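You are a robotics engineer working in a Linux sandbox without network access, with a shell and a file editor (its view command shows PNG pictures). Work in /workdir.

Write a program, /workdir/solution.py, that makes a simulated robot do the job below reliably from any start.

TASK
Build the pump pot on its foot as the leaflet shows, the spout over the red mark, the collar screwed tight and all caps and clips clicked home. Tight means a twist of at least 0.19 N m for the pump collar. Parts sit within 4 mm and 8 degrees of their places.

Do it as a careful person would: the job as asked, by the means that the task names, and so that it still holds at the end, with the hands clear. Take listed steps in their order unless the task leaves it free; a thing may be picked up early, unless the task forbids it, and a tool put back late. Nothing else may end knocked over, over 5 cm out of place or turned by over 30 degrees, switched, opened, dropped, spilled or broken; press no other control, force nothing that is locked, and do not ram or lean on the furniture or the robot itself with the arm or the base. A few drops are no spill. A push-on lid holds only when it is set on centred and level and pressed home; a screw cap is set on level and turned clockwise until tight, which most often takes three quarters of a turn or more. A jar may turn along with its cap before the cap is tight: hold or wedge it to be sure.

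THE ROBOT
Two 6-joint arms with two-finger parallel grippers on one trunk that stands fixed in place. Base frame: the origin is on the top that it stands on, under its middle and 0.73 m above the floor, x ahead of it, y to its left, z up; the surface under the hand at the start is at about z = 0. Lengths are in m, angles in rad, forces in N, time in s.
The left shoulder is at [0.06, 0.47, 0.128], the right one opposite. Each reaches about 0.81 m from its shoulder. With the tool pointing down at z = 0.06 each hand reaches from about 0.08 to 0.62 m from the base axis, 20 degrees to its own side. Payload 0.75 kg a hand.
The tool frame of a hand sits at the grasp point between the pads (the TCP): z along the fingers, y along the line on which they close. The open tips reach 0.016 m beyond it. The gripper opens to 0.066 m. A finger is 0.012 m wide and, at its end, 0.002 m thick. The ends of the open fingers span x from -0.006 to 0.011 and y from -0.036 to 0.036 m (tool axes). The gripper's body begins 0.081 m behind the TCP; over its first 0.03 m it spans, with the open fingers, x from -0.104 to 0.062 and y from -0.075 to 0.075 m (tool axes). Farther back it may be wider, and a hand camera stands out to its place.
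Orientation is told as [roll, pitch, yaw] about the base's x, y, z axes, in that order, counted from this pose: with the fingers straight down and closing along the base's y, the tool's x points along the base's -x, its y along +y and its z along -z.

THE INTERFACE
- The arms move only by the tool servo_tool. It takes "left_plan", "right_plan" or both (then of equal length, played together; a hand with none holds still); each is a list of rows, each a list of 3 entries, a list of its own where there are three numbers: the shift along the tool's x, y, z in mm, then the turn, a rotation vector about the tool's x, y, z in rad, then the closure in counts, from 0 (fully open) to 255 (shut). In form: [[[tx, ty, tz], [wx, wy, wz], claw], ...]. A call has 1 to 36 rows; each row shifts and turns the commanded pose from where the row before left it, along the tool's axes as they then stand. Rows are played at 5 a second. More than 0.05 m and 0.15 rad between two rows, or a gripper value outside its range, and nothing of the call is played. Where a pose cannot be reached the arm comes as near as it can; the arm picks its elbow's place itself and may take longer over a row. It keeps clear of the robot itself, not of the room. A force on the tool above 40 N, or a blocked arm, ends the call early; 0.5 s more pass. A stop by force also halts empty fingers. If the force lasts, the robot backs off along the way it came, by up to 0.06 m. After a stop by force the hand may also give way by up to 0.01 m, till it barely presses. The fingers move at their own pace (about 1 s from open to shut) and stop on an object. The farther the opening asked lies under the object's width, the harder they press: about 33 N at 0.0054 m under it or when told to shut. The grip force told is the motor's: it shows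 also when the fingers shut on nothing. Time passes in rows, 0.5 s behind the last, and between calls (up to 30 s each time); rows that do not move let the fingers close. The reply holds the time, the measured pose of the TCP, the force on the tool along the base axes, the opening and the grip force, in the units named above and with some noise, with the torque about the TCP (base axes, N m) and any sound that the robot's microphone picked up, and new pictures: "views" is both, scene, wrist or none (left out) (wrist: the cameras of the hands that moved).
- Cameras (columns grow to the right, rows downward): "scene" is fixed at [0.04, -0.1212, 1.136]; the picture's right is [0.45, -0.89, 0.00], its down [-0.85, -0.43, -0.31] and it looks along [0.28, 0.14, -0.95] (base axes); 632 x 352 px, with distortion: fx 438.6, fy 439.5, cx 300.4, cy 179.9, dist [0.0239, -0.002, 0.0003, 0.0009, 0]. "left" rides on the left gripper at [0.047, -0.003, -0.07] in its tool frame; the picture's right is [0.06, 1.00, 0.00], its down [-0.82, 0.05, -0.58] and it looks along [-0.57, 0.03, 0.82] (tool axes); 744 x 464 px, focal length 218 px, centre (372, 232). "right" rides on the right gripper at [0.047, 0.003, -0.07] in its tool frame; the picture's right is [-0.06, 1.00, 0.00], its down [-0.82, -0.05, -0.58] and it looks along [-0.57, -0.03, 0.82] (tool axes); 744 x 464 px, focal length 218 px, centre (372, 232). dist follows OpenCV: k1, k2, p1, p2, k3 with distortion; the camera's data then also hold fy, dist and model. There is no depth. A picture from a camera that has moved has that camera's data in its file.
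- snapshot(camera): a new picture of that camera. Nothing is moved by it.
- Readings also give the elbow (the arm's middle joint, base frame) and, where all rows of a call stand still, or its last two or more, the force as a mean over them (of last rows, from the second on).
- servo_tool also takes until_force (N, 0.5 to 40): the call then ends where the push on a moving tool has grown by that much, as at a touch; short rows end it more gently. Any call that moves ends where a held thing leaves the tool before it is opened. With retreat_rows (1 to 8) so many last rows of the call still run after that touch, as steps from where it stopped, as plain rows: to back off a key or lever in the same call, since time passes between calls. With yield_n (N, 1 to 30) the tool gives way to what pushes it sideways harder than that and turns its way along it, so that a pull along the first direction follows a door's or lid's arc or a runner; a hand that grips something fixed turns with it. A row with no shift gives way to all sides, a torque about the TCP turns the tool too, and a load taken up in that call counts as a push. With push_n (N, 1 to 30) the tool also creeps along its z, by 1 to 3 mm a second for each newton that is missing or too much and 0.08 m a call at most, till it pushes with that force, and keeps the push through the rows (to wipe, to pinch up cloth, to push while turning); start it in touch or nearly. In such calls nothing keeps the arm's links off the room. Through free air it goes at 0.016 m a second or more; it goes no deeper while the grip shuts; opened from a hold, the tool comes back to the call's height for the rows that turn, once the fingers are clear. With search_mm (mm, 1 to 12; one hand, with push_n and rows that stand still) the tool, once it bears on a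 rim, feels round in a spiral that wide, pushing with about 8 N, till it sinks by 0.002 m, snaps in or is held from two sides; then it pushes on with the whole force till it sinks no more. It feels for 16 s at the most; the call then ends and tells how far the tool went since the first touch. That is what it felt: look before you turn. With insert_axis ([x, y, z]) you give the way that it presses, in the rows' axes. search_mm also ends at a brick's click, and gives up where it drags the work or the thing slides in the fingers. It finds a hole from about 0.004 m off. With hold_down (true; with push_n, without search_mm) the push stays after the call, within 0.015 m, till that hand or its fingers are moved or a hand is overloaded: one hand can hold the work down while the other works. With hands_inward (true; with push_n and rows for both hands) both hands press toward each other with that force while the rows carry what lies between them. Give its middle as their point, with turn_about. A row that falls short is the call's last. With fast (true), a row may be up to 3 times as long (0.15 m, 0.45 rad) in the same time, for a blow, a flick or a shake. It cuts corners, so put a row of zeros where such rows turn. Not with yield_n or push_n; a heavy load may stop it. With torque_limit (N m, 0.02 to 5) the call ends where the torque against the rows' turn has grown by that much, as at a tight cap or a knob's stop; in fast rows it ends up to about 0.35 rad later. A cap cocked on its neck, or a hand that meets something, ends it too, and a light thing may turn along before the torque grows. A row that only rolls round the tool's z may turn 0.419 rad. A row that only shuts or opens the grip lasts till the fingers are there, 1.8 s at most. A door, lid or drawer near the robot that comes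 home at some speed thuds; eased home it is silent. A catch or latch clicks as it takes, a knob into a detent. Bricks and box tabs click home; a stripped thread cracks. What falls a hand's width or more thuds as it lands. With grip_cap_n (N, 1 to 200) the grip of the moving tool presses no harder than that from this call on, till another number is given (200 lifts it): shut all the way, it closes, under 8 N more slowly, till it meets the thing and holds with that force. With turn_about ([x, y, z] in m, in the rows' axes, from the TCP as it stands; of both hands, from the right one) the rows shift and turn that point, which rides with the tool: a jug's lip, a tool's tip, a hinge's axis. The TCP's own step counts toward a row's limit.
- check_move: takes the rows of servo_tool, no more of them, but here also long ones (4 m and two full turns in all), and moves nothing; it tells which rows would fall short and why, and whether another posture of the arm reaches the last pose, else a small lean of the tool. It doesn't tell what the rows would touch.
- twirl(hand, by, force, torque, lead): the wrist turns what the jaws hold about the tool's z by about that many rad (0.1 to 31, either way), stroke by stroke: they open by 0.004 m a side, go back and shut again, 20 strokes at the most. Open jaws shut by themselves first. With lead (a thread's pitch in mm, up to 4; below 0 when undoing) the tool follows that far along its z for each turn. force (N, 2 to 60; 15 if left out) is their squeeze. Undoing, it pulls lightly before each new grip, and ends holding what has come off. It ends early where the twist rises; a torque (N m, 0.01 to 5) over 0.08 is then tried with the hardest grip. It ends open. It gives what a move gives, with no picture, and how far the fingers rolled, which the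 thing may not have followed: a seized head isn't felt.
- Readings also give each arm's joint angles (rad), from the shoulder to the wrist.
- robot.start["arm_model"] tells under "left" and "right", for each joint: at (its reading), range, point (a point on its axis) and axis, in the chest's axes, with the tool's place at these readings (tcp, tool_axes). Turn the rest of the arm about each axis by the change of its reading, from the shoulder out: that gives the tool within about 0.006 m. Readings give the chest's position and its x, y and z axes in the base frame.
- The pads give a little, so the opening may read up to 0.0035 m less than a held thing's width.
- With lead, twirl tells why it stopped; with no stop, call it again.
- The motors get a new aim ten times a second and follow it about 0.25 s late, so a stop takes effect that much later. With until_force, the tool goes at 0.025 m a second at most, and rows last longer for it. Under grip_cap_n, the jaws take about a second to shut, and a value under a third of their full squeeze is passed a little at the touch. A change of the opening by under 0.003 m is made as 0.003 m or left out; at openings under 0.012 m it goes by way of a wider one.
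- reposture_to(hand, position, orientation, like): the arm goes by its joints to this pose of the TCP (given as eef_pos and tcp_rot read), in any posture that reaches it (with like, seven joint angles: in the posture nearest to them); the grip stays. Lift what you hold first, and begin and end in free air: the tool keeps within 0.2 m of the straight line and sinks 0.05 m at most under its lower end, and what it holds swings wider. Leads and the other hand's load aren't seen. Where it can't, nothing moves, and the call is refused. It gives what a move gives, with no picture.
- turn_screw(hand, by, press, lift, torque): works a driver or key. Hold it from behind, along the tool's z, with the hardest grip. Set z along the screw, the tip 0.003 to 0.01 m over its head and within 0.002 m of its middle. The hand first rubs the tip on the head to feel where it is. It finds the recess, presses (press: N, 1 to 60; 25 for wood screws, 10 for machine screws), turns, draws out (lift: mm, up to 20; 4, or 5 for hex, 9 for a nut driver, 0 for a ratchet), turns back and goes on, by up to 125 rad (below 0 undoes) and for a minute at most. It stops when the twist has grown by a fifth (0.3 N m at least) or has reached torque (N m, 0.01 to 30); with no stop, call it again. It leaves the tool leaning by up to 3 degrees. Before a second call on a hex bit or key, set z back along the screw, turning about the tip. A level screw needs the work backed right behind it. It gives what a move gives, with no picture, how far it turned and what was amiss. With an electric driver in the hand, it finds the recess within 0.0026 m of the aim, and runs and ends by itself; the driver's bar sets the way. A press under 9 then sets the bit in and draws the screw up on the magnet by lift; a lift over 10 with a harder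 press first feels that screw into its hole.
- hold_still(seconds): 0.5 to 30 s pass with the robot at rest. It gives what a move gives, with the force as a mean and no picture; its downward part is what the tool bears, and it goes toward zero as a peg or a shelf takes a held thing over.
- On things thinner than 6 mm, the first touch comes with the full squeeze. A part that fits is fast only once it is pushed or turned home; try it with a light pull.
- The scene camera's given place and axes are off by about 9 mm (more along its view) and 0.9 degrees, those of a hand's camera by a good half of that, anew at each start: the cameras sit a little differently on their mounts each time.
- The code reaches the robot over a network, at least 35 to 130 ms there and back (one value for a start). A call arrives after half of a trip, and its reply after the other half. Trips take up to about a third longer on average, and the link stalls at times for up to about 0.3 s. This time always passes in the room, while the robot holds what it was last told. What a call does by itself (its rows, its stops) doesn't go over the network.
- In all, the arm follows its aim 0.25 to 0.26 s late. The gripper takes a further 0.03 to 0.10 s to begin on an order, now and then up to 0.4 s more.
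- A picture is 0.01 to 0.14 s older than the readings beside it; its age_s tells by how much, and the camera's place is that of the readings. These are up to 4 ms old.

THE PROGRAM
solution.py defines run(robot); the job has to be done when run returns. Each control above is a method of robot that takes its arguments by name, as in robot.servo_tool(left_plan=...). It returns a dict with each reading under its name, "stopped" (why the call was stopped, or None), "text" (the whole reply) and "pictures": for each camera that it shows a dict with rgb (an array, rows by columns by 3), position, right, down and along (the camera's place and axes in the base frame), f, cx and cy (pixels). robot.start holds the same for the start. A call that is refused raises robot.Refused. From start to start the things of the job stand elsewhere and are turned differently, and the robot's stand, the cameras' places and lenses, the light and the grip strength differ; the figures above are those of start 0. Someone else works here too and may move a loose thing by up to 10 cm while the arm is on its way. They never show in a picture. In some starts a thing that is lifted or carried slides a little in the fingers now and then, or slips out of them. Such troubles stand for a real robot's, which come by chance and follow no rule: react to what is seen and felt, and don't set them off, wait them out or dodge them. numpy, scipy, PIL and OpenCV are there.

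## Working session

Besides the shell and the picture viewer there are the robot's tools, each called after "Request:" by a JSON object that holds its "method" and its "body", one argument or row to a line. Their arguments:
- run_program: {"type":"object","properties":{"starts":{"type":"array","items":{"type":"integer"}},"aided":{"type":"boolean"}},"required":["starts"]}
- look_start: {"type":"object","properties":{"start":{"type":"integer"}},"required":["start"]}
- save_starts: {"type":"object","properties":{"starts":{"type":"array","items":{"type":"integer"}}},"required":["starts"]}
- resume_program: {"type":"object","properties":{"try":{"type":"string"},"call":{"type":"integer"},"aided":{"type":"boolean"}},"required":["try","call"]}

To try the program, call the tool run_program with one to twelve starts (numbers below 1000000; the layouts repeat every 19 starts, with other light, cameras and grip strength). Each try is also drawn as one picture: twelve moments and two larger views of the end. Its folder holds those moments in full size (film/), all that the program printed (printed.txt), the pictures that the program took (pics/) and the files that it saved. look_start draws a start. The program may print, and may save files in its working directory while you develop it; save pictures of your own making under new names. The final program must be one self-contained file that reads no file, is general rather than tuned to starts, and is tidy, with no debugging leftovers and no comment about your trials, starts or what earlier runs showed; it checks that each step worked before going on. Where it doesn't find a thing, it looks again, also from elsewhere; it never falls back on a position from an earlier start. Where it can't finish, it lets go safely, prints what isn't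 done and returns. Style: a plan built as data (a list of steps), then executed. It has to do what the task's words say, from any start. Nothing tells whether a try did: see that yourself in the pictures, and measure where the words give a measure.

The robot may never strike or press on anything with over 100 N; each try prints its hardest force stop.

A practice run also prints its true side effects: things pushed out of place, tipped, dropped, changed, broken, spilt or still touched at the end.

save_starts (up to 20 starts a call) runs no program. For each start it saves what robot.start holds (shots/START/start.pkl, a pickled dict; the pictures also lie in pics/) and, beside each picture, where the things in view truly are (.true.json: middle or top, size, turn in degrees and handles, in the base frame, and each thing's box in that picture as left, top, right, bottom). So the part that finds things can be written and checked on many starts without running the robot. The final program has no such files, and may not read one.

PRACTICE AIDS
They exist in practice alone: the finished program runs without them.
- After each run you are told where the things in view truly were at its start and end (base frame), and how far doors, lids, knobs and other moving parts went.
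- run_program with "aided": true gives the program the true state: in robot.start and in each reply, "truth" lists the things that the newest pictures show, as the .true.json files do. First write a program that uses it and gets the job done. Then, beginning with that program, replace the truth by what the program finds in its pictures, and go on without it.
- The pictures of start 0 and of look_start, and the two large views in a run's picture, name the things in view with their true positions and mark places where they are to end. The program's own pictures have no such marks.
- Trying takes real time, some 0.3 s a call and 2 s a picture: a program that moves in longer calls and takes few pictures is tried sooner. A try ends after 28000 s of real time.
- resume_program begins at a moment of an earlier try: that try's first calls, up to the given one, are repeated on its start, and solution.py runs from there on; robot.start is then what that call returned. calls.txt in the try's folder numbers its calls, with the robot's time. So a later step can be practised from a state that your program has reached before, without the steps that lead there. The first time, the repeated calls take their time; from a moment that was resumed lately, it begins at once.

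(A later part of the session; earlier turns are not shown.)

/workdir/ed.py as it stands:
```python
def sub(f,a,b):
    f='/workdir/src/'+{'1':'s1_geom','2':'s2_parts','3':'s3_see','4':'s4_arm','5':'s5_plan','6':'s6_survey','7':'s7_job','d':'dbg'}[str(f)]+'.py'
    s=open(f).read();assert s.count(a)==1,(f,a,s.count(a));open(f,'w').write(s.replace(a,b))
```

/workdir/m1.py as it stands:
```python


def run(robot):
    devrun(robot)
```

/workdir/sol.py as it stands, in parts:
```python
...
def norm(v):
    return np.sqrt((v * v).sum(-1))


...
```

View /workdir/v/a.png

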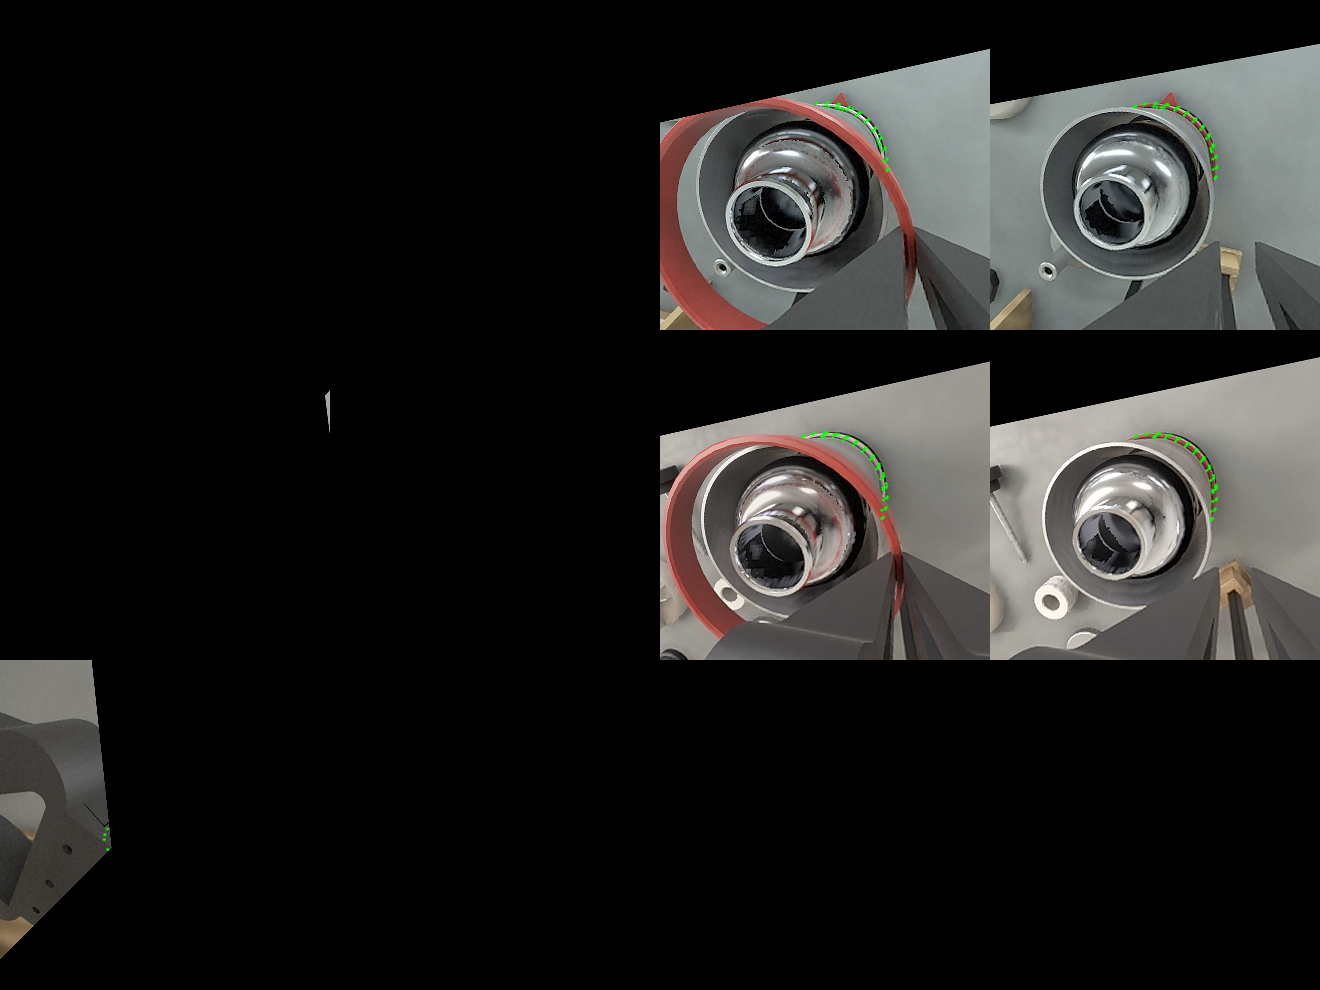

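```bash
cd /workdir && python - <<'E'
from ed import sub
sub(6,"""            for one in {"foot", "shoulder"} & set(scene.pot):
""","""            for one in {"foot", "shoulder"} & set(scene.pot) if norm((found.T - last)[:2, 3]) > 0.005 else ():
""")
E
./mk m1.py; cat src/s[0-9]*.py src/dbg.py > sol.py
```

```text
(no output)
```

Request:
{"method": "run_program", "body": {
  "starts": [0,1,2,4,5,6,8,10,11,12,13,14],
  "aided": true
}}

```text
start 0: the program crashed; ended at 2100 s after 1845 calls; force stops 0; side effects: pp handle is still touched; picture: runs/032_start0/film.png
truly, at the start (base frame, m): turntable foot middle [0.263, 0.023, 0.016], turned -89.0 degrees; ball ring middle [0.125, 0.324, 0.004], turned 134.0 degrees; bottom pan middle [0.254, 0.353, 0.014], turned -90.0 degrees; liner seat middle [0.114, 0.044, 0.012], turned -155.0 degrees; wide glass liner middle [0.387, 0.287, 0.067], turned -78.0 degrees; trim band middle [0.219, 0.516, 0.008], turned -18.0 degrees; neck seal middle [0.149, -0.074, 0.004], turned -174.0 degrees; riser tube middle [0.458, -0.214, 0.015], turned 38.0 degrees; pump bellows middle [0.277, -0.085, 0.014], turned 172.0 degrees; pump spring middle [0.312, -0.395, 0.014], turned -89.0 degrees; push plate middle [0.153, -0.173, 0.014], turned -179.0 degrees; pivot cap middle [0.288, 0.161, 0.008], turned 64.0 degrees; steel jacket middle [0.4, 0.467, 0.054], turned -97.0 degrees; pot shoulder middle [0.255, -0.194, 0.041], turned -88.0 degrees; pouring spout middle [0.269, 0.231, 0.007], turned -138.0 degrees; pump collar middle [0.262, -0.328, 0.011], turned -74.0 degrees
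truly, at the end (base frame, m): turntable foot middle [0.263, 0.023, 0.016], turned -89.0 degrees; bottom pan middle [0.269, 0.023, 0.03], turned -150.0 degrees; trim band middle [0.268, 0.024, 0.052], turned -167.0 degrees; push plate middle [0.269, 0.023, 0.23], turned -165.0 degrees; steel jacket middle [0.269, 0.023, 0.085], turned 62.0 degrees; pot shoulder middle [0.269, 0.024, 0.181], turned -94.0 degrees; pouring spout middle [0.212, 0.028, 0.173], turned -93.0 degrees; pump collar middle [0.269, 0.024, 0.223], turned 13.0 degrees; press cap middle [0.269, 0.023, 0.243], turned -17.0 degrees; carrying handle middle [0.309, 0.466, 0.231], turned -7.0 degrees; tube stand middle [0.398, -0.075, 0.035], turned 90.0 degrees; handle rest middle [0.399, 0.096, 0.018], turned -106.0 degrees; leaflet middle [0.589, 0.06, 0.263], turned -90.0 degrees; lidless vacuum jug middle [0.348, 0.767, 0.121], turned -172.0 degrees; taped gasket set box middle [0.628, 0.52, 0.035], turned -87.0 degrees; taped rivet box middle [0.633, 0.37, 0.035], turned -94.0 degrees
fit steel jacket: something near the steel jacket has been moved
screw collar: the collar does not get tight
fit handle: the handle does not go into its place
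fit handle: the handle does not go into its place
fit handle: the handle does not go into its place
Traceback (most recent call last):
  File "solution.py", line 1986, in run
    devrun(robot)
    ~~~~~~^^^^^^^
  File "solution.py", line 1978, in devrun
    if not job.carry_out(step): print('GAVE UP',k,step.action,step.part);break
           ~~~~~~~~~~~~~^^^^^^
  File "solution.py", line 1843, in carry_out
    if not self.eyes.find_again(name) and name in self.scene.pot + [step.part]:
           ~~~~~~~~~~~~~~~~~~~~^^^^^^
  File "solution.py", line 1926, in g
    try: return f(*a,**k)
                ~^^^^^^^^
  File "solution.py", line 1429, in find_again
    views.append(self.look_at(AREA, shift(*last[:2, 3]), views, along, 0.6))
                 ~~~~~~~~~~~~^^^^^^^^^^^^^^^^^^^^^^^^^^^^^^^^^^^^^^^^^^^^^^
  File "solution.py", line 1292, in look_at
    scene.go(arm, q)
    ~~~~~~~~^^^^^^^^
  File "solution.py", line 888, in go
    arm.travel(self.route(arm, q), 0.7 if arm in self.held else 1.0)
    ~~~~~~~~~~^^^^^^^^^^^^^^^^^^^^^^^^^^^^^^^^^^^^^^^^^^^^^^^^^^^^^^
  File "solution.py", line 698, in travel
    self.play(aims)
    ~~~~~~~~~^^^^^^
  File "solution.py", line 1944, in play
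    r=_play(s,aims,*a,**k)
  File "solution.py", line 663, in play
    if len(rows) > 4 and "hand would fall short" in self.robot.check_move(**plan)["text"]:
                                                    ~~~~~~~~~~~~~~~~~~~~~^^^^^^^^
  File "solution.py", line 1885, in f
    assert s.clock<LIMIT[0],'dev time limit';assert not os.path.exists('/workdir/STOP'),'dev stop';d=getattr(s.r,k)(**kw);s.n+=1;s.clock=d.get('clock',s.clock);s.note(d)
           ^^^^^^^^^^^^^^^^
AssertionError: dev time limit

start 1: the program ran to its end; ended at 903 s after 783 calls; force stops 0; side effects: none; picture: runs/032_start1/film.png
truly, at the start (base frame, m): turntable foot middle [0.312, 0.067, 0.016], turned -81.0 degrees; ball ring middle [0.159, 0.042, 0.004], turned 76.0 degrees; bottom pan middle [0.146, 0.313, 0.014], turned 157.0 degrees; liner seat middle [0.18, 0.169, 0.012], turned -67.0 degrees; wide glass liner middle [0.363, 0.23, 0.067], turned 179.0 degrees; trim band middle [0.22, 0.516, 0.008], turned 157.0 degrees; neck seal middle [0.166, -0.097, 0.004], turned -69.0 degrees; riser tube middle [0.48, -0.088, 0.017], turned -19.0 degrees; pump bellows middle [0.413, -0.241, 0.014], turned 139.0 degrees; pump spring middle [0.368, -0.056, 0.014], turned 47.0 degrees; push plate middle [0.32, -0.232, 0.014], turned -126.0 degrees; pivot cap middle [0.287, 0.368, 0.008], turned -79.0 degrees; steel jacket middle [0.409, 0.377, 0.054], turned 125.0 degrees; pot shoulder middle [0.229, -0.375, 0.041], turned 137.0 degrees; pouring spout middle [0.07, -0.072, 0.007], turned 136.0 degrees; pump collar middle [0.253, -0.111, 0.011], turned -91.0 degrees
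truly, at the end (base frame, m): turntable foot middle [0.313, 0.065, 0.016], turned -81.0 degrees; bottom pan middle [0.32, 0.066, 0.03], turned 154.0 degrees; trim band middle [0.319, 0.066, 0.052], turned 147.0 degrees; riser tube middle [0.32, 0.066, 0.119], turned 142.0 degrees; pump bellows middle [0.413, -0.241, 0.014], turned 139.0 degrees; pump spring middle [0.368, -0.056, 0.014], turned 47.0 degrees; push plate middle [0.32, -0.232, 0.014], turned -126.0 degrees; steel jacket middle [0.32, 0.066, 0.085], turned -173.0 degrees; pot shoulder middle [0.32, 0.065, 0.181], turned -79.0 degrees; pouring spout middle [-0.018, -0.09, 0.007], turned 150.0 degrees; pump collar middle [0.253, -0.111, 0.011], turned -91.0 degrees; press cap middle [0.513, -0.413, 0.007], turned -100.0 degrees; carrying handle middle [0.472, 0.099, 0.072], turned -76.0 degrees; cracked liner middle [0.368, -0.63, 0.069], turned -90.0 degrees; bottom cup middle [0.308, -0.77, 0.155], turned -90.0 degrees; lidless vacuum jug middle [0.398, 0.767, 0.121], turned -172.0 degrees
fit steel jacket: the steel jacket does not sit in its place
fit spout: the spout is not where it was
fit spout: no hand can take the spout
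fit spout: no hand can take the spout
fit spout: no hand can take the spout
fit spout: no hand can take the spout
GAVE UP 11 fit spout

start 2: the program ran to its end; ended at 1614 s after 1281 calls; force stops 1, the hardest at 55 N; side effects: pp spout is still touched; picture: runs/032_start2/film.png
truly, at the start (base frame, m): turntable foot middle [0.253, 0.091, 0.016], turned -14.0 degrees; ball ring middle [0.096, 0.085, 0.004], turned -63.0 degrees; bottom pan middle [0.222, 0.259, 0.014], turned -98.0 degrees; liner seat middle [0.032, 0.206, 0.012], turned 31.0 degrees; wide glass liner middle [0.381, 0.257, 0.067], turned -98.0 degrees; trim band middle [0.254, 0.464, 0.008], turned -134.0 degrees; neck seal middle [0.463, -0.248, 0.004], turned -78.0 degrees; riser tube middle [0.177, -0.102, 0.015], turned -110.0 degrees; pump bellows middle [0.302, -0.107, 0.014], turned 80.0 degrees; pump spring middle [0.474, -0.144, 0.014], turned -83.0 degrees; push plate middle [0.25, -0.431, 0.014], turned 167.0 degrees; pivot cap middle [0.342, -0.186, 0.008], turned -104.0 degrees; steel jacket middle [0.457, 0.411, 0.054], turned 66.0 degrees; pot shoulder middle [0.24, -0.255, 0.041], turned 169.0 degrees; pouring spout middle [0.075, -0.252, 0.007], turned -42.0 degrees; pump collar middle [0.372, -0.344, 0.011], turned 158.0 degrees
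truly, at the end (base frame, m): turntable foot middle [0.151, 0.001, 0.016], turned 89.0 degrees; bottom pan middle [0.144, 0.0, 0.032], turned -15.0 degrees; trim band middle [0.142, -0.002, 0.054], turned -81.0 degrees; riser tube middle [0.139, -0.007, 0.121], turned 50.0 degrees; pump bellows middle [0.302, -0.107, 0.014], turned 80.0 degrees; pump spring middle [0.474, -0.144, 0.014], turned -83.0 degrees; push plate middle [0.25, -0.431, 0.014], turned 167.0 degrees; steel jacket middle [0.141, -0.004, 0.087], turned -129.0 degrees; pot shoulder middle [0.137, -0.011, 0.183], turned 83.0 degrees; pouring spout middle [0.195, -0.017, 0.179], turned 84.0 degrees; pump collar middle [0.372, -0.344, 0.011], turned 158.0 degrees; press cap middle [0.445, -0.441, 0.007], turned 45.0 degrees; carrying handle middle [0.401, 0.06, 0.072], turned -83.0 degrees; handle rest middle [0.401, 0.06, 0.018], turned -83.0 degrees; tube stand middle [0.398, -0.125, 0.035], turned 90.0 degrees; cracked liner middle [0.318, -0.68, 0.069], turned -90.0 degrees
fit trim band: the trim band does not sit in its place
fit spout: the spout does not go into its place
fit spout: the foot is nowhere to be seen
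fit spout: the foot is nowhere to be seen
fit spout: the foot is nowhere to be seen
fit spout: the foot is nowhere to be seen
GAVE UP 11 fit spout

start 4: the program ran to its end; ended at 1945 s after 1485 calls; force stops 1, the hardest at 40 N; side effects: none; picture: runs/032_start4/film.png
truly, at the start (base frame, m): turntable foot middle [0.306, 0.064, 0.016], turned -171.0 degrees; ball ring middle [0.27, 0.192, 0.004], turned -87.0 degrees; bottom pan middle [0.096, 0.285, 0.014], turned -43.0 degrees; liner seat middle [0.493, 0.198, 0.012], turned -4.0 degrees; wide glass liner middle [0.469, 0.305, 0.067], turned 161.0 degrees; trim band middle [0.281, 0.494, 0.008], turned -92.0 degrees; neck seal middle [0.525, -0.314, 0.004], turned -39.0 degrees; riser tube middle [0.52, -0.195, 0.015], turned 101.0 degrees; pump bellows middle [0.365, -0.227, 0.014], turned -162.0 degrees; pump spring middle [0.278, -0.293, 0.014], turned -44.0 degrees; push plate middle [0.421, -0.412, 0.014], turned -93.0 degrees; pivot cap middle [0.302, 0.303, 0.008], turned 48.0 degrees; steel jacket middle [0.46, 0.48, 0.054], turned -97.0 degrees; pot shoulder middle [0.301, -0.105, 0.041], turned -94.0 degrees; pouring spout middle [0.36, 0.225, 0.007], turned 112.0 degrees; pump collar middle [0.22, -0.223, 0.011], turned -78.0 degrees
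truly, at the end (base frame, m): turntable foot middle [0.308, 0.065, 0.016], turned -172.0 degrees; bottom pan middle [0.309, 0.059, 0.03], turned -33.0 degrees; trim band middle [0.309, 0.058, 0.052], turned 173.0 degrees; steel jacket middle [0.309, 0.059, 0.085], turned 62.0 degrees; pot shoulder middle [0.309, 0.059, 0.181], turned -173.0 degrees; pouring spout middle [0.301, 0.115, 0.174], turned -171.0 degrees; pump collar middle [0.309, 0.059, 0.223], turned -1.0 degrees; press cap middle [0.309, 0.059, 0.243], turned -155.0 degrees; carrying handle middle [0.267, 0.162, 0.007], turned 21.0 degrees; cracked liner middle [0.368, -0.63, 0.069], turned -90.0 degrees; bottom cup middle [0.308, -0.77, 0.155], turned -90.0 degrees; lidless vacuum jug middle [0.398, 0.767, 0.121], turned -172.0 degrees; one-cup jug middle [0.308, -0.791, 0.072], turned -90.0 degrees; taped gasket set box middle [0.678, 0.52, 0.035], turned -87.0 degrees; taped badge box middle [0.673, -0.42, 0.035], turned -96.0 degrees; leaflet middle [0.567, -0.82, 0.243], turned -90.0 degrees
fit ball ring: the left hand is empty
fit spout: the spout is not where it was
FALSE ALARM the bellows does not sit in its place
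fit collar: the right hand is empty
align handle: the handle is not where it was
align handle: the left arm was stopped: stopped in row 1 (left hand): the force on the tool passed its limit at 40 N (the readings are from after the stop); the commanded pose is now the measured one
align handle: the handle is not where it was
BUILT

start 5: the program ran to its end; ended at 373 s after 256 calls; force stops 0; side effects: none; picture: runs/032_start5/film.png
truly, at the start (base frame, m): turntable foot middle [0.309, 0.025, 0.016], turned -92.0 degrees; ball ring middle [0.22, 0.17, 0.004], turned 3.0 degrees; bottom pan middle [0.169, 0.311, 0.014], turned 89.0 degrees; liner seat middle [0.401, 0.351, 0.012], turned -81.0 degrees; wide glass liner middle [0.421, 0.222, 0.067], turned 96.0 degrees; trim band middle [0.234, 0.492, 0.008], turned -71.0 degrees; neck seal middle [0.149, 0.064, 0.004], turned -104.0 degrees; riser tube middle [0.118, -0.217, 0.015], turned 143.0 degrees; pump bellows middle [0.236, -0.371, 0.014], turned 59.0 degrees; pump spring middle [0.319, -0.3, 0.014], turned 126.0 degrees; push plate middle [0.132, -0.088, 0.014], turned -39.0 degrees; pivot cap middle [0.362, -0.088, 0.008], turned -172.0 degrees; steel jacket middle [0.506, 0.464, 0.054], turned 4.0 degrees; pot shoulder middle [0.242, -0.197, 0.041], turned -89.0 degrees; pouring spout middle [0.553, -0.21, 0.007], turned -149.0 degrees; pump collar middle [0.4, -0.472, 0.011], turned -65.0 degrees
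truly, at the end (base frame, m): turntable foot middle [0.309, 0.026, 0.016], turned -92.0 degrees; bottom pan middle [0.315, 0.026, 0.03], turned 57.0 degrees; liner seat middle [0.315, 0.026, 0.032], turned -158.0 degrees; wide glass liner middle [0.353, 0.242, 0.044], turned 73.0 degrees; trim band middle [0.234, 0.492, 0.008], turned -71.0 degrees; neck seal middle [0.149, 0.064, 0.004], turned -104.0 degrees; riser tube middle [0.118, -0.217, 0.015], turned 143.0 degrees; pump bellows middle [0.236, -0.371, 0.014], turned 59.0 degrees; pump spring middle [0.319, -0.3, 0.014], turned 126.0 degrees; push plate middle [0.132, -0.088, 0.014], turned -39.0 degrees; pivot cap middle [0.315, 0.025, 0.028], turned -175.0 degrees; steel jacket middle [0.506, 0.464, 0.054], turned 4.0 degrees; pot shoulder middle [0.242, -0.197, 0.041], turned -89.0 degrees; pouring spout middle [0.553, -0.21, 0.007], turned -149.0 degrees; pump collar middle [0.4, -0.472, 0.011], turned -65.0 degrees; press cap middle [0.446, -0.252, 0.007], turned -105.0 degrees
fit glass liner: the glass liner is not where it was
fit glass liner: no hand can take the glass liner
fit glass liner: no hand can take the glass liner
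fit glass liner: no hand can take the glass liner
fit glass liner: no hand can take the glass liner
GAVE UP 5 fit glass liner

start 6: the program ran to its end; ended at 1247 s after 1064 calls; force stops 1, the hardest at 40 N; side effects: pp shoulder is still touched; picture: runs/032_start6/film.png
truly, at the start (base frame, m): turntable foot middle [0.317, 0.06, 0.016], turned -90.0 degrees; ball ring middle [0.137, 0.059, 0.004], turned -48.0 degrees; bottom pan middle [0.293, 0.31, 0.014], turned -90.0 degrees; liner seat middle [0.302, 0.195, 0.012], turned 154.0 degrees; wide glass liner middle [0.456, 0.262, 0.067], turned -13.0 degrees; trim band middle [0.263, 0.457, 0.008], turned 180.0 degrees; neck seal middle [0.32, -0.086, 0.004], turned -144.0 degrees; riser tube middle [0.133, -0.226, 0.015], turned 138.0 degrees; pump bellows middle [0.52, -0.215, 0.014], turned -57.0 degrees; pump spring middle [0.313, -0.276, 0.014], turned 145.0 degrees; push plate middle [0.32, -0.176, 0.014], turned -129.0 degrees; pivot cap middle [0.186, 0.24, 0.008], turned 52.0 degrees; steel jacket middle [0.481, 0.478, 0.054], turned -42.0 degrees; pot shoulder middle [0.449, -0.46, 0.041], turned -140.0 degrees; pouring spout middle [0.217, -0.216, 0.007], turned 78.0 degrees; pump collar middle [0.494, -0.318, 0.011], turned 153.0 degrees
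truly, at the end (base frame, m): turntable foot middle [0.318, 0.064, 0.016], turned -88.0 degrees; bottom pan middle [0.324, 0.064, 0.03], turned -152.0 degrees; wide glass liner middle [0.323, 0.065, 0.107], turned -60.0 degrees; trim band middle [0.324, 0.064, 0.052], turned 54.0 degrees; riser tube middle [0.133, -0.226, 0.015], turned 138.0 degrees; pump bellows middle [0.52, -0.215, 0.014], turned -57.0 degrees; pump spring middle [0.313, -0.276, 0.014], turned 145.0 degrees; push plate middle [0.32, -0.176, 0.014], turned -129.0 degrees; steel jacket middle [0.324, 0.064, 0.086], turned -168.0 degrees; pot shoulder middle [0.347, 0.085, 0.238], turned -83.0 degrees; pouring spout middle [0.217, -0.216, 0.007], turned 78.0 degrees; pump collar middle [0.494, -0.318, 0.011], turned 153.0 degrees; press cap middle [0.145, -0.133, 0.007], turned -166.0 degrees; carrying handle middle [0.499, 0.057, 0.072], turned -101.0 degrees; cracked liner middle [0.368, -0.63, 0.069], turned -90.0 degrees; leaflet middle [0.639, 0.06, 0.263], turned -90.0 degrees
fit shoulder: the shoulder does not go into its place
fit shoulder: the shoulder does not go into its place
fit shoulder: the right arm cannot reach that far
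fit shoulder: the shoulder does not go into its place
fit shoulder: the left arm was stopped: stopped in row 32 (left hand): the force on the tool passed its limit at 40 N (the readings are from after the stop); the commanded pose is now the measured one
GAVE UP 9 fit shoulder

start 8: the program ran to its end; ended at 1856 s after 1470 calls; force stops 0; side effects: none; picture: runs/032_start8/film.png
truly, at the start (base frame, m): turntable foot middle [0.349, -0.029, 0.016], turned -1.0 degrees; ball ring middle [0.204, 0.101, 0.004], turned -93.0 degrees; bottom pan middle [0.221, 0.222, 0.014], turned -98.0 degrees; liner seat middle [0.4, 0.093, 0.012], turned -89.0 degrees; wide glass liner middle [0.439, 0.211, 0.067], turned -81.0 degrees; trim band middle [0.247, 0.42, 0.008], turned -77.0 degrees; neck seal middle [0.128, 0.01, 0.004], turned -81.0 degrees; riser tube middle [0.472, -0.215, 0.014], turned 108.0 degrees; pump bellows middle [0.587, -0.343, 0.014], turned -119.0 degrees; pump spring middle [0.548, -0.482, 0.014], turned 163.0 degrees; push plate middle [0.208, -0.077, 0.014], turned -45.0 degrees; pivot cap middle [0.243, 0.008, 0.008], turned 139.0 degrees; steel jacket middle [0.442, 0.367, 0.054], turned -170.0 degrees; pot shoulder middle [0.126, -0.256, 0.041], turned -3.0 degrees; pouring spout middle [0.261, -0.406, 0.007], turned -144.0 degrees; pump collar middle [0.306, -0.289, 0.011], turned 57.0 degrees
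truly, at the end (base frame, m): turntable foot middle [0.35, -0.031, 0.016], turned -2.0 degrees; bottom pan middle [0.35, -0.026, 0.03], turned -159.0 degrees; trim band middle [0.351, -0.026, 0.052], turned -128.0 degrees; steel jacket middle [0.35, -0.026, 0.085], turned 93.0 degrees; pot shoulder middle [0.35, -0.026, 0.181], turned -4.0 degrees; pouring spout middle [0.346, -0.082, 0.174], turned -4.0 degrees; pump collar middle [0.35, -0.026, 0.223], turned 23.0 degrees; press cap middle [0.351, -0.026, 0.243], turned -106.0 degrees; carrying handle middle [0.516, -0.068, 0.012], turned -99.0 degrees; lidless vacuum jug middle [0.398, 0.667, 0.121], turned -172.0 degrees; cracked liner middle [0.368, -0.73, 0.069], turned -90.0 degrees; screw-in jug base middle [0.166, 0.66, 0.014], turned 120.0 degrees; taped badge box middle [0.673, -0.52, 0.035], turned -96.0 degrees; tube stand middle [0.455, -0.17, 0.035], turned 97.0 degrees; taped gasket set box middle [0.678, 0.42, 0.035], turned -87.0 degrees; bottom cup middle [0.308, -0.87, 0.155], turned -90.0 degrees
screw collar: the collar does not get tight
align handle: the handle is not where it was
align handle: the handle is not where it was
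align handle: the handle is not where it was
BUILT

start 10: the program ran to its end; ended at 557 s after 475 calls; force stops 0; side effects: none; picture: runs/032_start10/film.png
truly, at the start (base frame, m): turntable foot middle [0.316, 0.006, 0.016], turned -88.0 degrees; ball ring middle [0.13, -0.043, 0.004], turned 58.0 degrees; bottom pan middle [0.293, 0.26, 0.014], turned -90.0 degrees; liner seat middle [0.31, 0.127, 0.012], turned -47.0 degrees; wide glass liner middle [0.447, 0.231, 0.067], turned -120.0 degrees; trim band middle [0.284, 0.422, 0.008], turned -105.0 degrees; neck seal middle [0.125, -0.341, 0.004], turned 124.0 degrees; riser tube middle [0.146, -0.058, 0.017], turned 59.0 degrees; pump bellows middle [0.458, -0.393, 0.014], turned 107.0 degrees; pump spring middle [0.518, -0.29, 0.014], turned 5.0 degrees; push plate middle [0.363, -0.113, 0.014], turned -113.0 degrees; pivot cap middle [0.145, 0.293, 0.008], turned -84.0 degrees; steel jacket middle [0.456, 0.386, 0.054], turned -97.0 degrees; pot shoulder middle [0.3, -0.245, 0.041], turned -101.0 degrees; pouring spout middle [0.239, 0.13, 0.007], turned -47.0 degrees; pump collar middle [0.145, -0.192, 0.011], turned 92.0 degrees
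truly, at the end (base frame, m): turntable foot middle [0.317, 0.004, 0.016], turned -88.0 degrees; bottom pan middle [0.322, 0.004, 0.03], turned -136.0 degrees; wide glass liner middle [0.323, 0.005, 0.105], turned -151.0 degrees; trim band middle [0.322, 0.004, 0.052], turned -166.0 degrees; neck seal middle [0.125, -0.341, 0.004], turned 124.0 degrees; riser tube middle [0.131, 0.057, 0.014], turned 58.0 degrees; pump bellows middle [0.458, -0.393, 0.014], turned 107.0 degrees; pump spring middle [0.518, -0.29, 0.014], turned 5.0 degrees; push plate middle [0.363, -0.113, 0.014], turned -113.0 degrees; steel jacket middle [0.322, 0.004, 0.086], turned 175.0 degrees; pot shoulder middle [0.3, -0.245, 0.041], turned -101.0 degrees; pouring spout middle [0.239, 0.13, 0.007], turned -47.0 degrees; pump collar middle [0.145, -0.192, 0.011], turned 92.0 degrees; press cap middle [0.31, -0.432, 0.007], turned -59.0 degrees; carrying handle middle [0.49, 0.072, 0.072], turned -93.0 degrees; cracked liner middle [0.368, -0.68, 0.069], turned -90.0 degrees
fit neck seal: the right arm cannot go that way
fit neck seal: the right arm cannot go that way
fit neck seal: the right arm cannot go that way
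fit neck seal: the right arm cannot go that way
fit neck seal: the right arm cannot go that way
GAVE UP 8 fit neck seal

start 11: the program crashed; ended at 2102 s after 1754 calls; force stops 0; side effects: pp handle is still touched; picture: runs/032_start11/film.png
truly, at the start (base frame, m): turntable foot middle [0.343, -0.028, 0.016], turned -77.0 degrees; ball ring middle [0.192, -0.006, 0.004], turned 68.0 degrees; bottom pan middle [0.259, 0.173, 0.014], turned -83.0 degrees; liner seat middle [0.505, 0.155, 0.012], turned 1.0 degrees; wide glass liner middle [0.398, 0.245, 0.067], turned -94.0 degrees; trim band middle [0.225, 0.385, 0.008], turned -92.0 degrees; neck seal middle [0.359, -0.155, 0.004], turned 81.0 degrees; riser tube middle [0.21, -0.168, 0.015], turned 73.0 degrees; pump bellows middle [0.235, -0.451, 0.014], turned -56.0 degrees; pump spring middle [0.371, -0.273, 0.014], turned -42.0 degrees; push plate middle [0.57, -0.47, 0.014], turned 83.0 degrees; pivot cap middle [0.416, 0.104, 0.008], turned 78.0 degrees; steel jacket middle [0.547, 0.275, 0.054], turned 173.0 degrees; pot shoulder middle [0.21, -0.288, 0.041], turned -4.0 degrees; pouring spout middle [0.43, -0.385, 0.007], turned -174.0 degrees; pump collar middle [0.447, -0.29, 0.011], turned -82.0 degrees
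truly, at the end (base frame, m): turntable foot middle [0.347, -0.065, 0.016], turned -71.0 degrees; ball ring middle [0.353, -0.063, 0.012], turned 57.0 degrees; bottom pan middle [0.354, -0.149, 0.059], turned 35.0 degrees; wide glass liner middle [0.401, -0.234, 0.05], turned -154.0 degrees; trim band middle [0.374, -0.181, 0.058], turned -150.0 degrees; neck seal middle [0.422, -0.279, 0.052], turned 26.0 degrees; riser tube middle [0.408, -0.266, 0.054], turned -140.0 degrees; steel jacket middle [0.383, -0.197, 0.057], turned -146.0 degrees; pot shoulder middle [0.446, -0.318, 0.046], turned 64.0 degrees; pouring spout middle [0.397, -0.33, 0.019], turned 63.0 degrees; pump collar middle [0.469, -0.349, 0.031], turned 26.0 degrees; press cap middle [0.481, -0.366, 0.022], turned 61.0 degrees; carrying handle middle [0.338, 0.399, 0.261], turned 131.0 degrees; cracked liner middle [0.368, -0.73, 0.069], turned -90.0 degrees; lidless vacuum jug middle [0.398, 0.667, 0.121], turned -172.0 degrees; taped gasket set box middle [0.678, 0.42, 0.035], turned -87.0 degrees
fit trim band: the left arm did not get where it was sent
fit handle: the handle does not go into its place
fit handle: the handle does not go into its place
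align handle: the shoulder is not to be seen
align handle: the foot is nowhere to be seen
Traceback (most recent call last):
  File "solution.py", line 1986, in run
    devrun(robot)
    ~~~~~~^^^^^^^
  File "solution.py", line 1978, in devrun
    if not job.carry_out(step): print('GAVE UP',k,step.action,step.part);break
           ~~~~~~~~~~~~~^^^^^^
  File "solution.py", line 1843, in carry_out
    if not self.eyes.find_again(name) and name in self.scene.pot + [step.part]:
           ~~~~~~~~~~~~~~~~~~~~^^^^^^
  File "solution.py", line 1926, in g
    try: return f(*a,**k)
                ~^^^^^^^^
  File "solution.py", line 1431, in find_again
    views += self.look_round([arm for arm in scene.arms if arm not in scene.held], 0.15)
             ~~~~~~~~~~~~~~~^^^^^^^^^^^^^^^^^^^^^^^^^^^^^^^^^^^^^^^^^^^^^^^^^^^^^^^^^^^^
  File "solution.py", line 1266, in look_round
    views.append(self.look(arm))
                 ~~~~~~~~~^^^^^
  File "solution.py", line 1254, in look
    picture = arm.play([arm.aim], views="wrist")["pictures"][arm.side]
              ~~~~~~~~^^^^^^^^^^^^^^^^^^^^^^^^^^
  File "solution.py", line 1944, in play
    r=_play(s,aims,*a,**k)
  File "solution.py", line 665, in play
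    reply = self.robot.servo_tool(**plan, **options)
  File "solution.py", line 1885, in f
    assert s.clock<LIMIT[0],'dev time limit';assert not os.path.exists('/workdir/STOP'),'dev stop';d=getattr(s.r,k)(**kw);s.n+=1;s.clock=d.get('clock',s.clock);s.note(d)
           ^^^^^^^^^^^^^^^^
AssertionError: dev time limit

start 12: the program ran to its end; ended at 1537 s after 1322 calls; force stops 0; side effects: none; picture: runs/032_start12/film.png
truly, at the start (base frame, m): turntable foot middle [0.331, 0.076, 0.016], turned -174.0 degrees; ball ring middle [0.29, 0.2, 0.004], turned 106.0 degrees; bottom pan middle [0.196, 0.317, 0.014], turned -176.0 degrees; liner seat middle [0.404, 0.2, 0.012], turned -104.0 degrees; wide glass liner middle [0.447, 0.304, 0.067], turned 84.0 degrees; trim band middle [0.282, 0.488, 0.008], turned -139.0 degrees; neck seal middle [0.334, -0.104, 0.004], turned 91.0 degrees; riser tube middle [0.344, -0.023, 0.014], turned -79.0 degrees; pump bellows middle [0.08, -0.28, 0.014], turned 173.0 degrees; pump spring middle [0.182, -0.038, 0.014], turned 1.0 degrees; push plate middle [0.53, -0.207, 0.014], turned 37.0 degrees; pivot cap middle [0.136, 0.058, 0.008], turned -149.0 degrees; steel jacket middle [0.461, 0.478, 0.054], turned 83.0 degrees; pot shoulder middle [0.3, -0.23, 0.041], turned -165.0 degrees; pouring spout middle [0.202, 0.135, 0.007], turned 88.0 degrees; pump collar middle [0.431, -0.244, 0.011], turned -98.0 degrees
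truly, at the end (base frame, m): turntable foot middle [0.334, 0.075, 0.016], turned -174.0 degrees; bottom pan middle [0.335, 0.07, 0.03], turned -172.0 degrees; trim band middle [0.335, 0.07, 0.052], turned 120.0 degrees; riser tube middle [0.335, 0.069, 0.119], turned 47.0 degrees; pump bellows middle [0.334, 0.07, 0.2], turned 0.0 degrees; steel jacket middle [0.335, 0.07, 0.085], turned 59.0 degrees; pot shoulder middle [0.335, 0.07, 0.181], turned -176.0 degrees; pouring spout middle [0.331, 0.127, 0.174], turned -175.0 degrees; pump collar middle [0.335, 0.07, 0.223], turned -108.0 degrees; press cap middle [0.335, 0.07, 0.243], turned -121.0 degrees; carrying handle middle [0.335, 0.07, 0.228], turned 5.0 degrees; cracked liner middle [0.368, -0.63, 0.069], turned -90.0 degrees; bottom cup middle [0.308, -0.77, 0.155], turned -90.0 degrees; lidless vacuum jug middle [0.398, 0.767, 0.121], turned -172.0 degrees; one-cup jug middle [0.308, -0.791, 0.072], turned -90.0 degrees; taped badge box middle [0.673, -0.42, 0.035], turned -96.0 degrees
BUILT

start 13: the program ran to its end; ended at 1014 s after 865 calls; force stops 0; side effects: pp spout is still touched; picture: runs/032_start13/film.png
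truly, at the start (base frame, m): turntable foot middle [0.248, -0.066, 0.016], turned -68.0 degrees; ball ring middle [0.304, 0.241, 0.004], turned 172.0 degrees; bottom pan middle [0.272, 0.105, 0.014], turned -77.0 degrees; liner seat middle [0.457, 0.118, 0.012], turned 154.0 degrees; wide glass liner middle [0.432, 0.247, 0.067], turned -90.0 degrees; trim band middle [0.345, 0.422, 0.008], turned 90.0 degrees; neck seal middle [0.315, -0.426, 0.004], turned 29.0 degrees; riser tube middle [0.412, -0.297, 0.015], turned 22.0 degrees; pump bellows middle [0.1, -0.178, 0.014], turned 174.0 degrees; pump spring middle [0.176, -0.229, 0.014], turned -39.0 degrees; push plate middle [0.399, -0.551, 0.014], turned 69.0 degrees; pivot cap middle [0.194, 0.221, 0.008], turned 39.0 degrees; steel jacket middle [0.543, 0.416, 0.054], turned 23.0 degrees; pot shoulder middle [0.287, -0.28, 0.041], turned -95.0 degrees; pouring spout middle [0.19, -0.44, 0.007], turned -119.0 degrees; pump collar middle [0.493, -0.534, 0.011], turned 82.0 degrees
truly, at the end (base frame, m): turntable foot middle [0.249, -0.065, 0.016], turned -70.0 degrees; bottom pan middle [0.256, -0.062, 0.03], turned -45.0 degrees; trim band middle [0.255, -0.063, 0.052], turned -43.0 degrees; riser tube middle [0.256, -0.062, 0.119], turned 151.0 degrees; pump bellows middle [0.1, -0.178, 0.014], turned 174.0 degrees; pump spring middle [0.176, -0.229, 0.014], turned -39.0 degrees; push plate middle [0.399, -0.551, 0.014], turned 69.0 degrees; steel jacket middle [0.256, -0.062, 0.085], turned -50.0 degrees; pot shoulder middle [0.256, -0.062, 0.183], turned -70.0 degrees; pouring spout middle [0.198, -0.085, 0.24], turned -71.0 degrees; pump collar middle [0.493, -0.534, 0.011], turned 82.0 degrees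; press cap middle [0.532, -0.361, 0.007], turned -85.0 degrees; carrying handle middle [0.478, -0.038, 0.072], turned -96.0 degrees; lidless vacuum jug middle [0.398, 0.667, 0.121], turned -172.0 degrees; tube stand middle [0.448, -0.175, 0.035], turned 90.0 degrees; handle rest middle [0.478, -0.038, 0.018], turned -96.0 degrees
fit spout: the right arm cannot reach that far
fit spout: there is no place to put the spout down
fit spout: there is no place to put the spout down
fit spout: there is no place to put the spout down
fit spout: there is no place to put the spout down
GAVE UP 11 fit spout

start 14: the program ran to its end; ended at 1624 s after 1272 calls; force stops 0; side effects: none; picture: runs/032_start14/film.png
truly, at the start (base frame, m): turntable foot middle [0.324, 0.069, 0.016], turned -83.0 degrees; ball ring middle [0.095, 0.191, 0.004], turned 130.0 degrees; bottom pan middle [0.286, 0.313, 0.014], turned -90.0 degrees; liner seat middle [0.284, 0.195, 0.012], turned -35.0 degrees; wide glass liner middle [0.47, 0.298, 0.067], turned -85.0 degrees; trim band middle [0.262, 0.502, 0.008], turned -25.0 degrees; neck seal middle [0.134, -0.018, 0.004], turned -55.0 degrees; riser tube middle [0.489, -0.055, 0.014], turned 111.0 degrees; pump bellows middle [0.318, -0.418, 0.014], turned 86.0 degrees; pump spring middle [0.324, -0.362, 0.014], turned -156.0 degrees; push plate middle [0.561, -0.209, 0.014], turned 11.0 degrees; pivot cap middle [0.214, 0.093, 0.008], turned 38.0 degrees; steel jacket middle [0.505, 0.469, 0.054], turned 156.0 degrees; pot shoulder middle [0.136, -0.186, 0.041], turned 1.0 degrees; pouring spout middle [0.418, -0.063, 0.01], turned -87.0 degrees; pump collar middle [0.396, -0.195, 0.011], turned -78.0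 degrees
truly, at the end (base frame, m): turntable foot middle [0.325, 0.069, 0.016], turned -83.0 degrees; ball ring middle [0.331, 0.07, 0.012], turned 151.0 degrees; bottom pan middle [0.331, 0.07, 0.03], turned -130.0 degrees; trim band middle [0.331, 0.071, 0.052], turned -52.0 degrees; steel jacket middle [0.331, 0.07, 0.085], turned 108.0 degrees; pot shoulder middle [0.331, 0.07, 0.181], turned -84.0 degrees; pouring spout middle [0.274, 0.064, 0.174], turned -84.0 degrees; pump collar middle [0.331, 0.07, 0.223], turned 51.0 degrees; press cap middle [0.331, 0.07, 0.243], turned -30.0 degrees; carrying handle middle [0.331, 0.07, 0.229], turned -84.0 degrees; cracked liner middle [0.368, -0.63, 0.069], turned -90.0 degrees; bottom cup middle [0.308, -0.77, 0.155], turned -90.0 degrees; lidless vacuum jug middle [0.398, 0.767, 0.121], turned -172.0 degrees; one-cup jug middle [0.308, -0.791, 0.072], turned -90.0 degrees; leaflet middle [0.567, -0.82, 0.243], turned -90.0 degrees; taped gasket set box middle [0.678, 0.52, 0.035], turned -87.0 degrees
fit riser tube: the spout is not where it was
FALSE ALARM the bellows does not sit in its place
fit collar: the collar is not where it was
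BUILT
```

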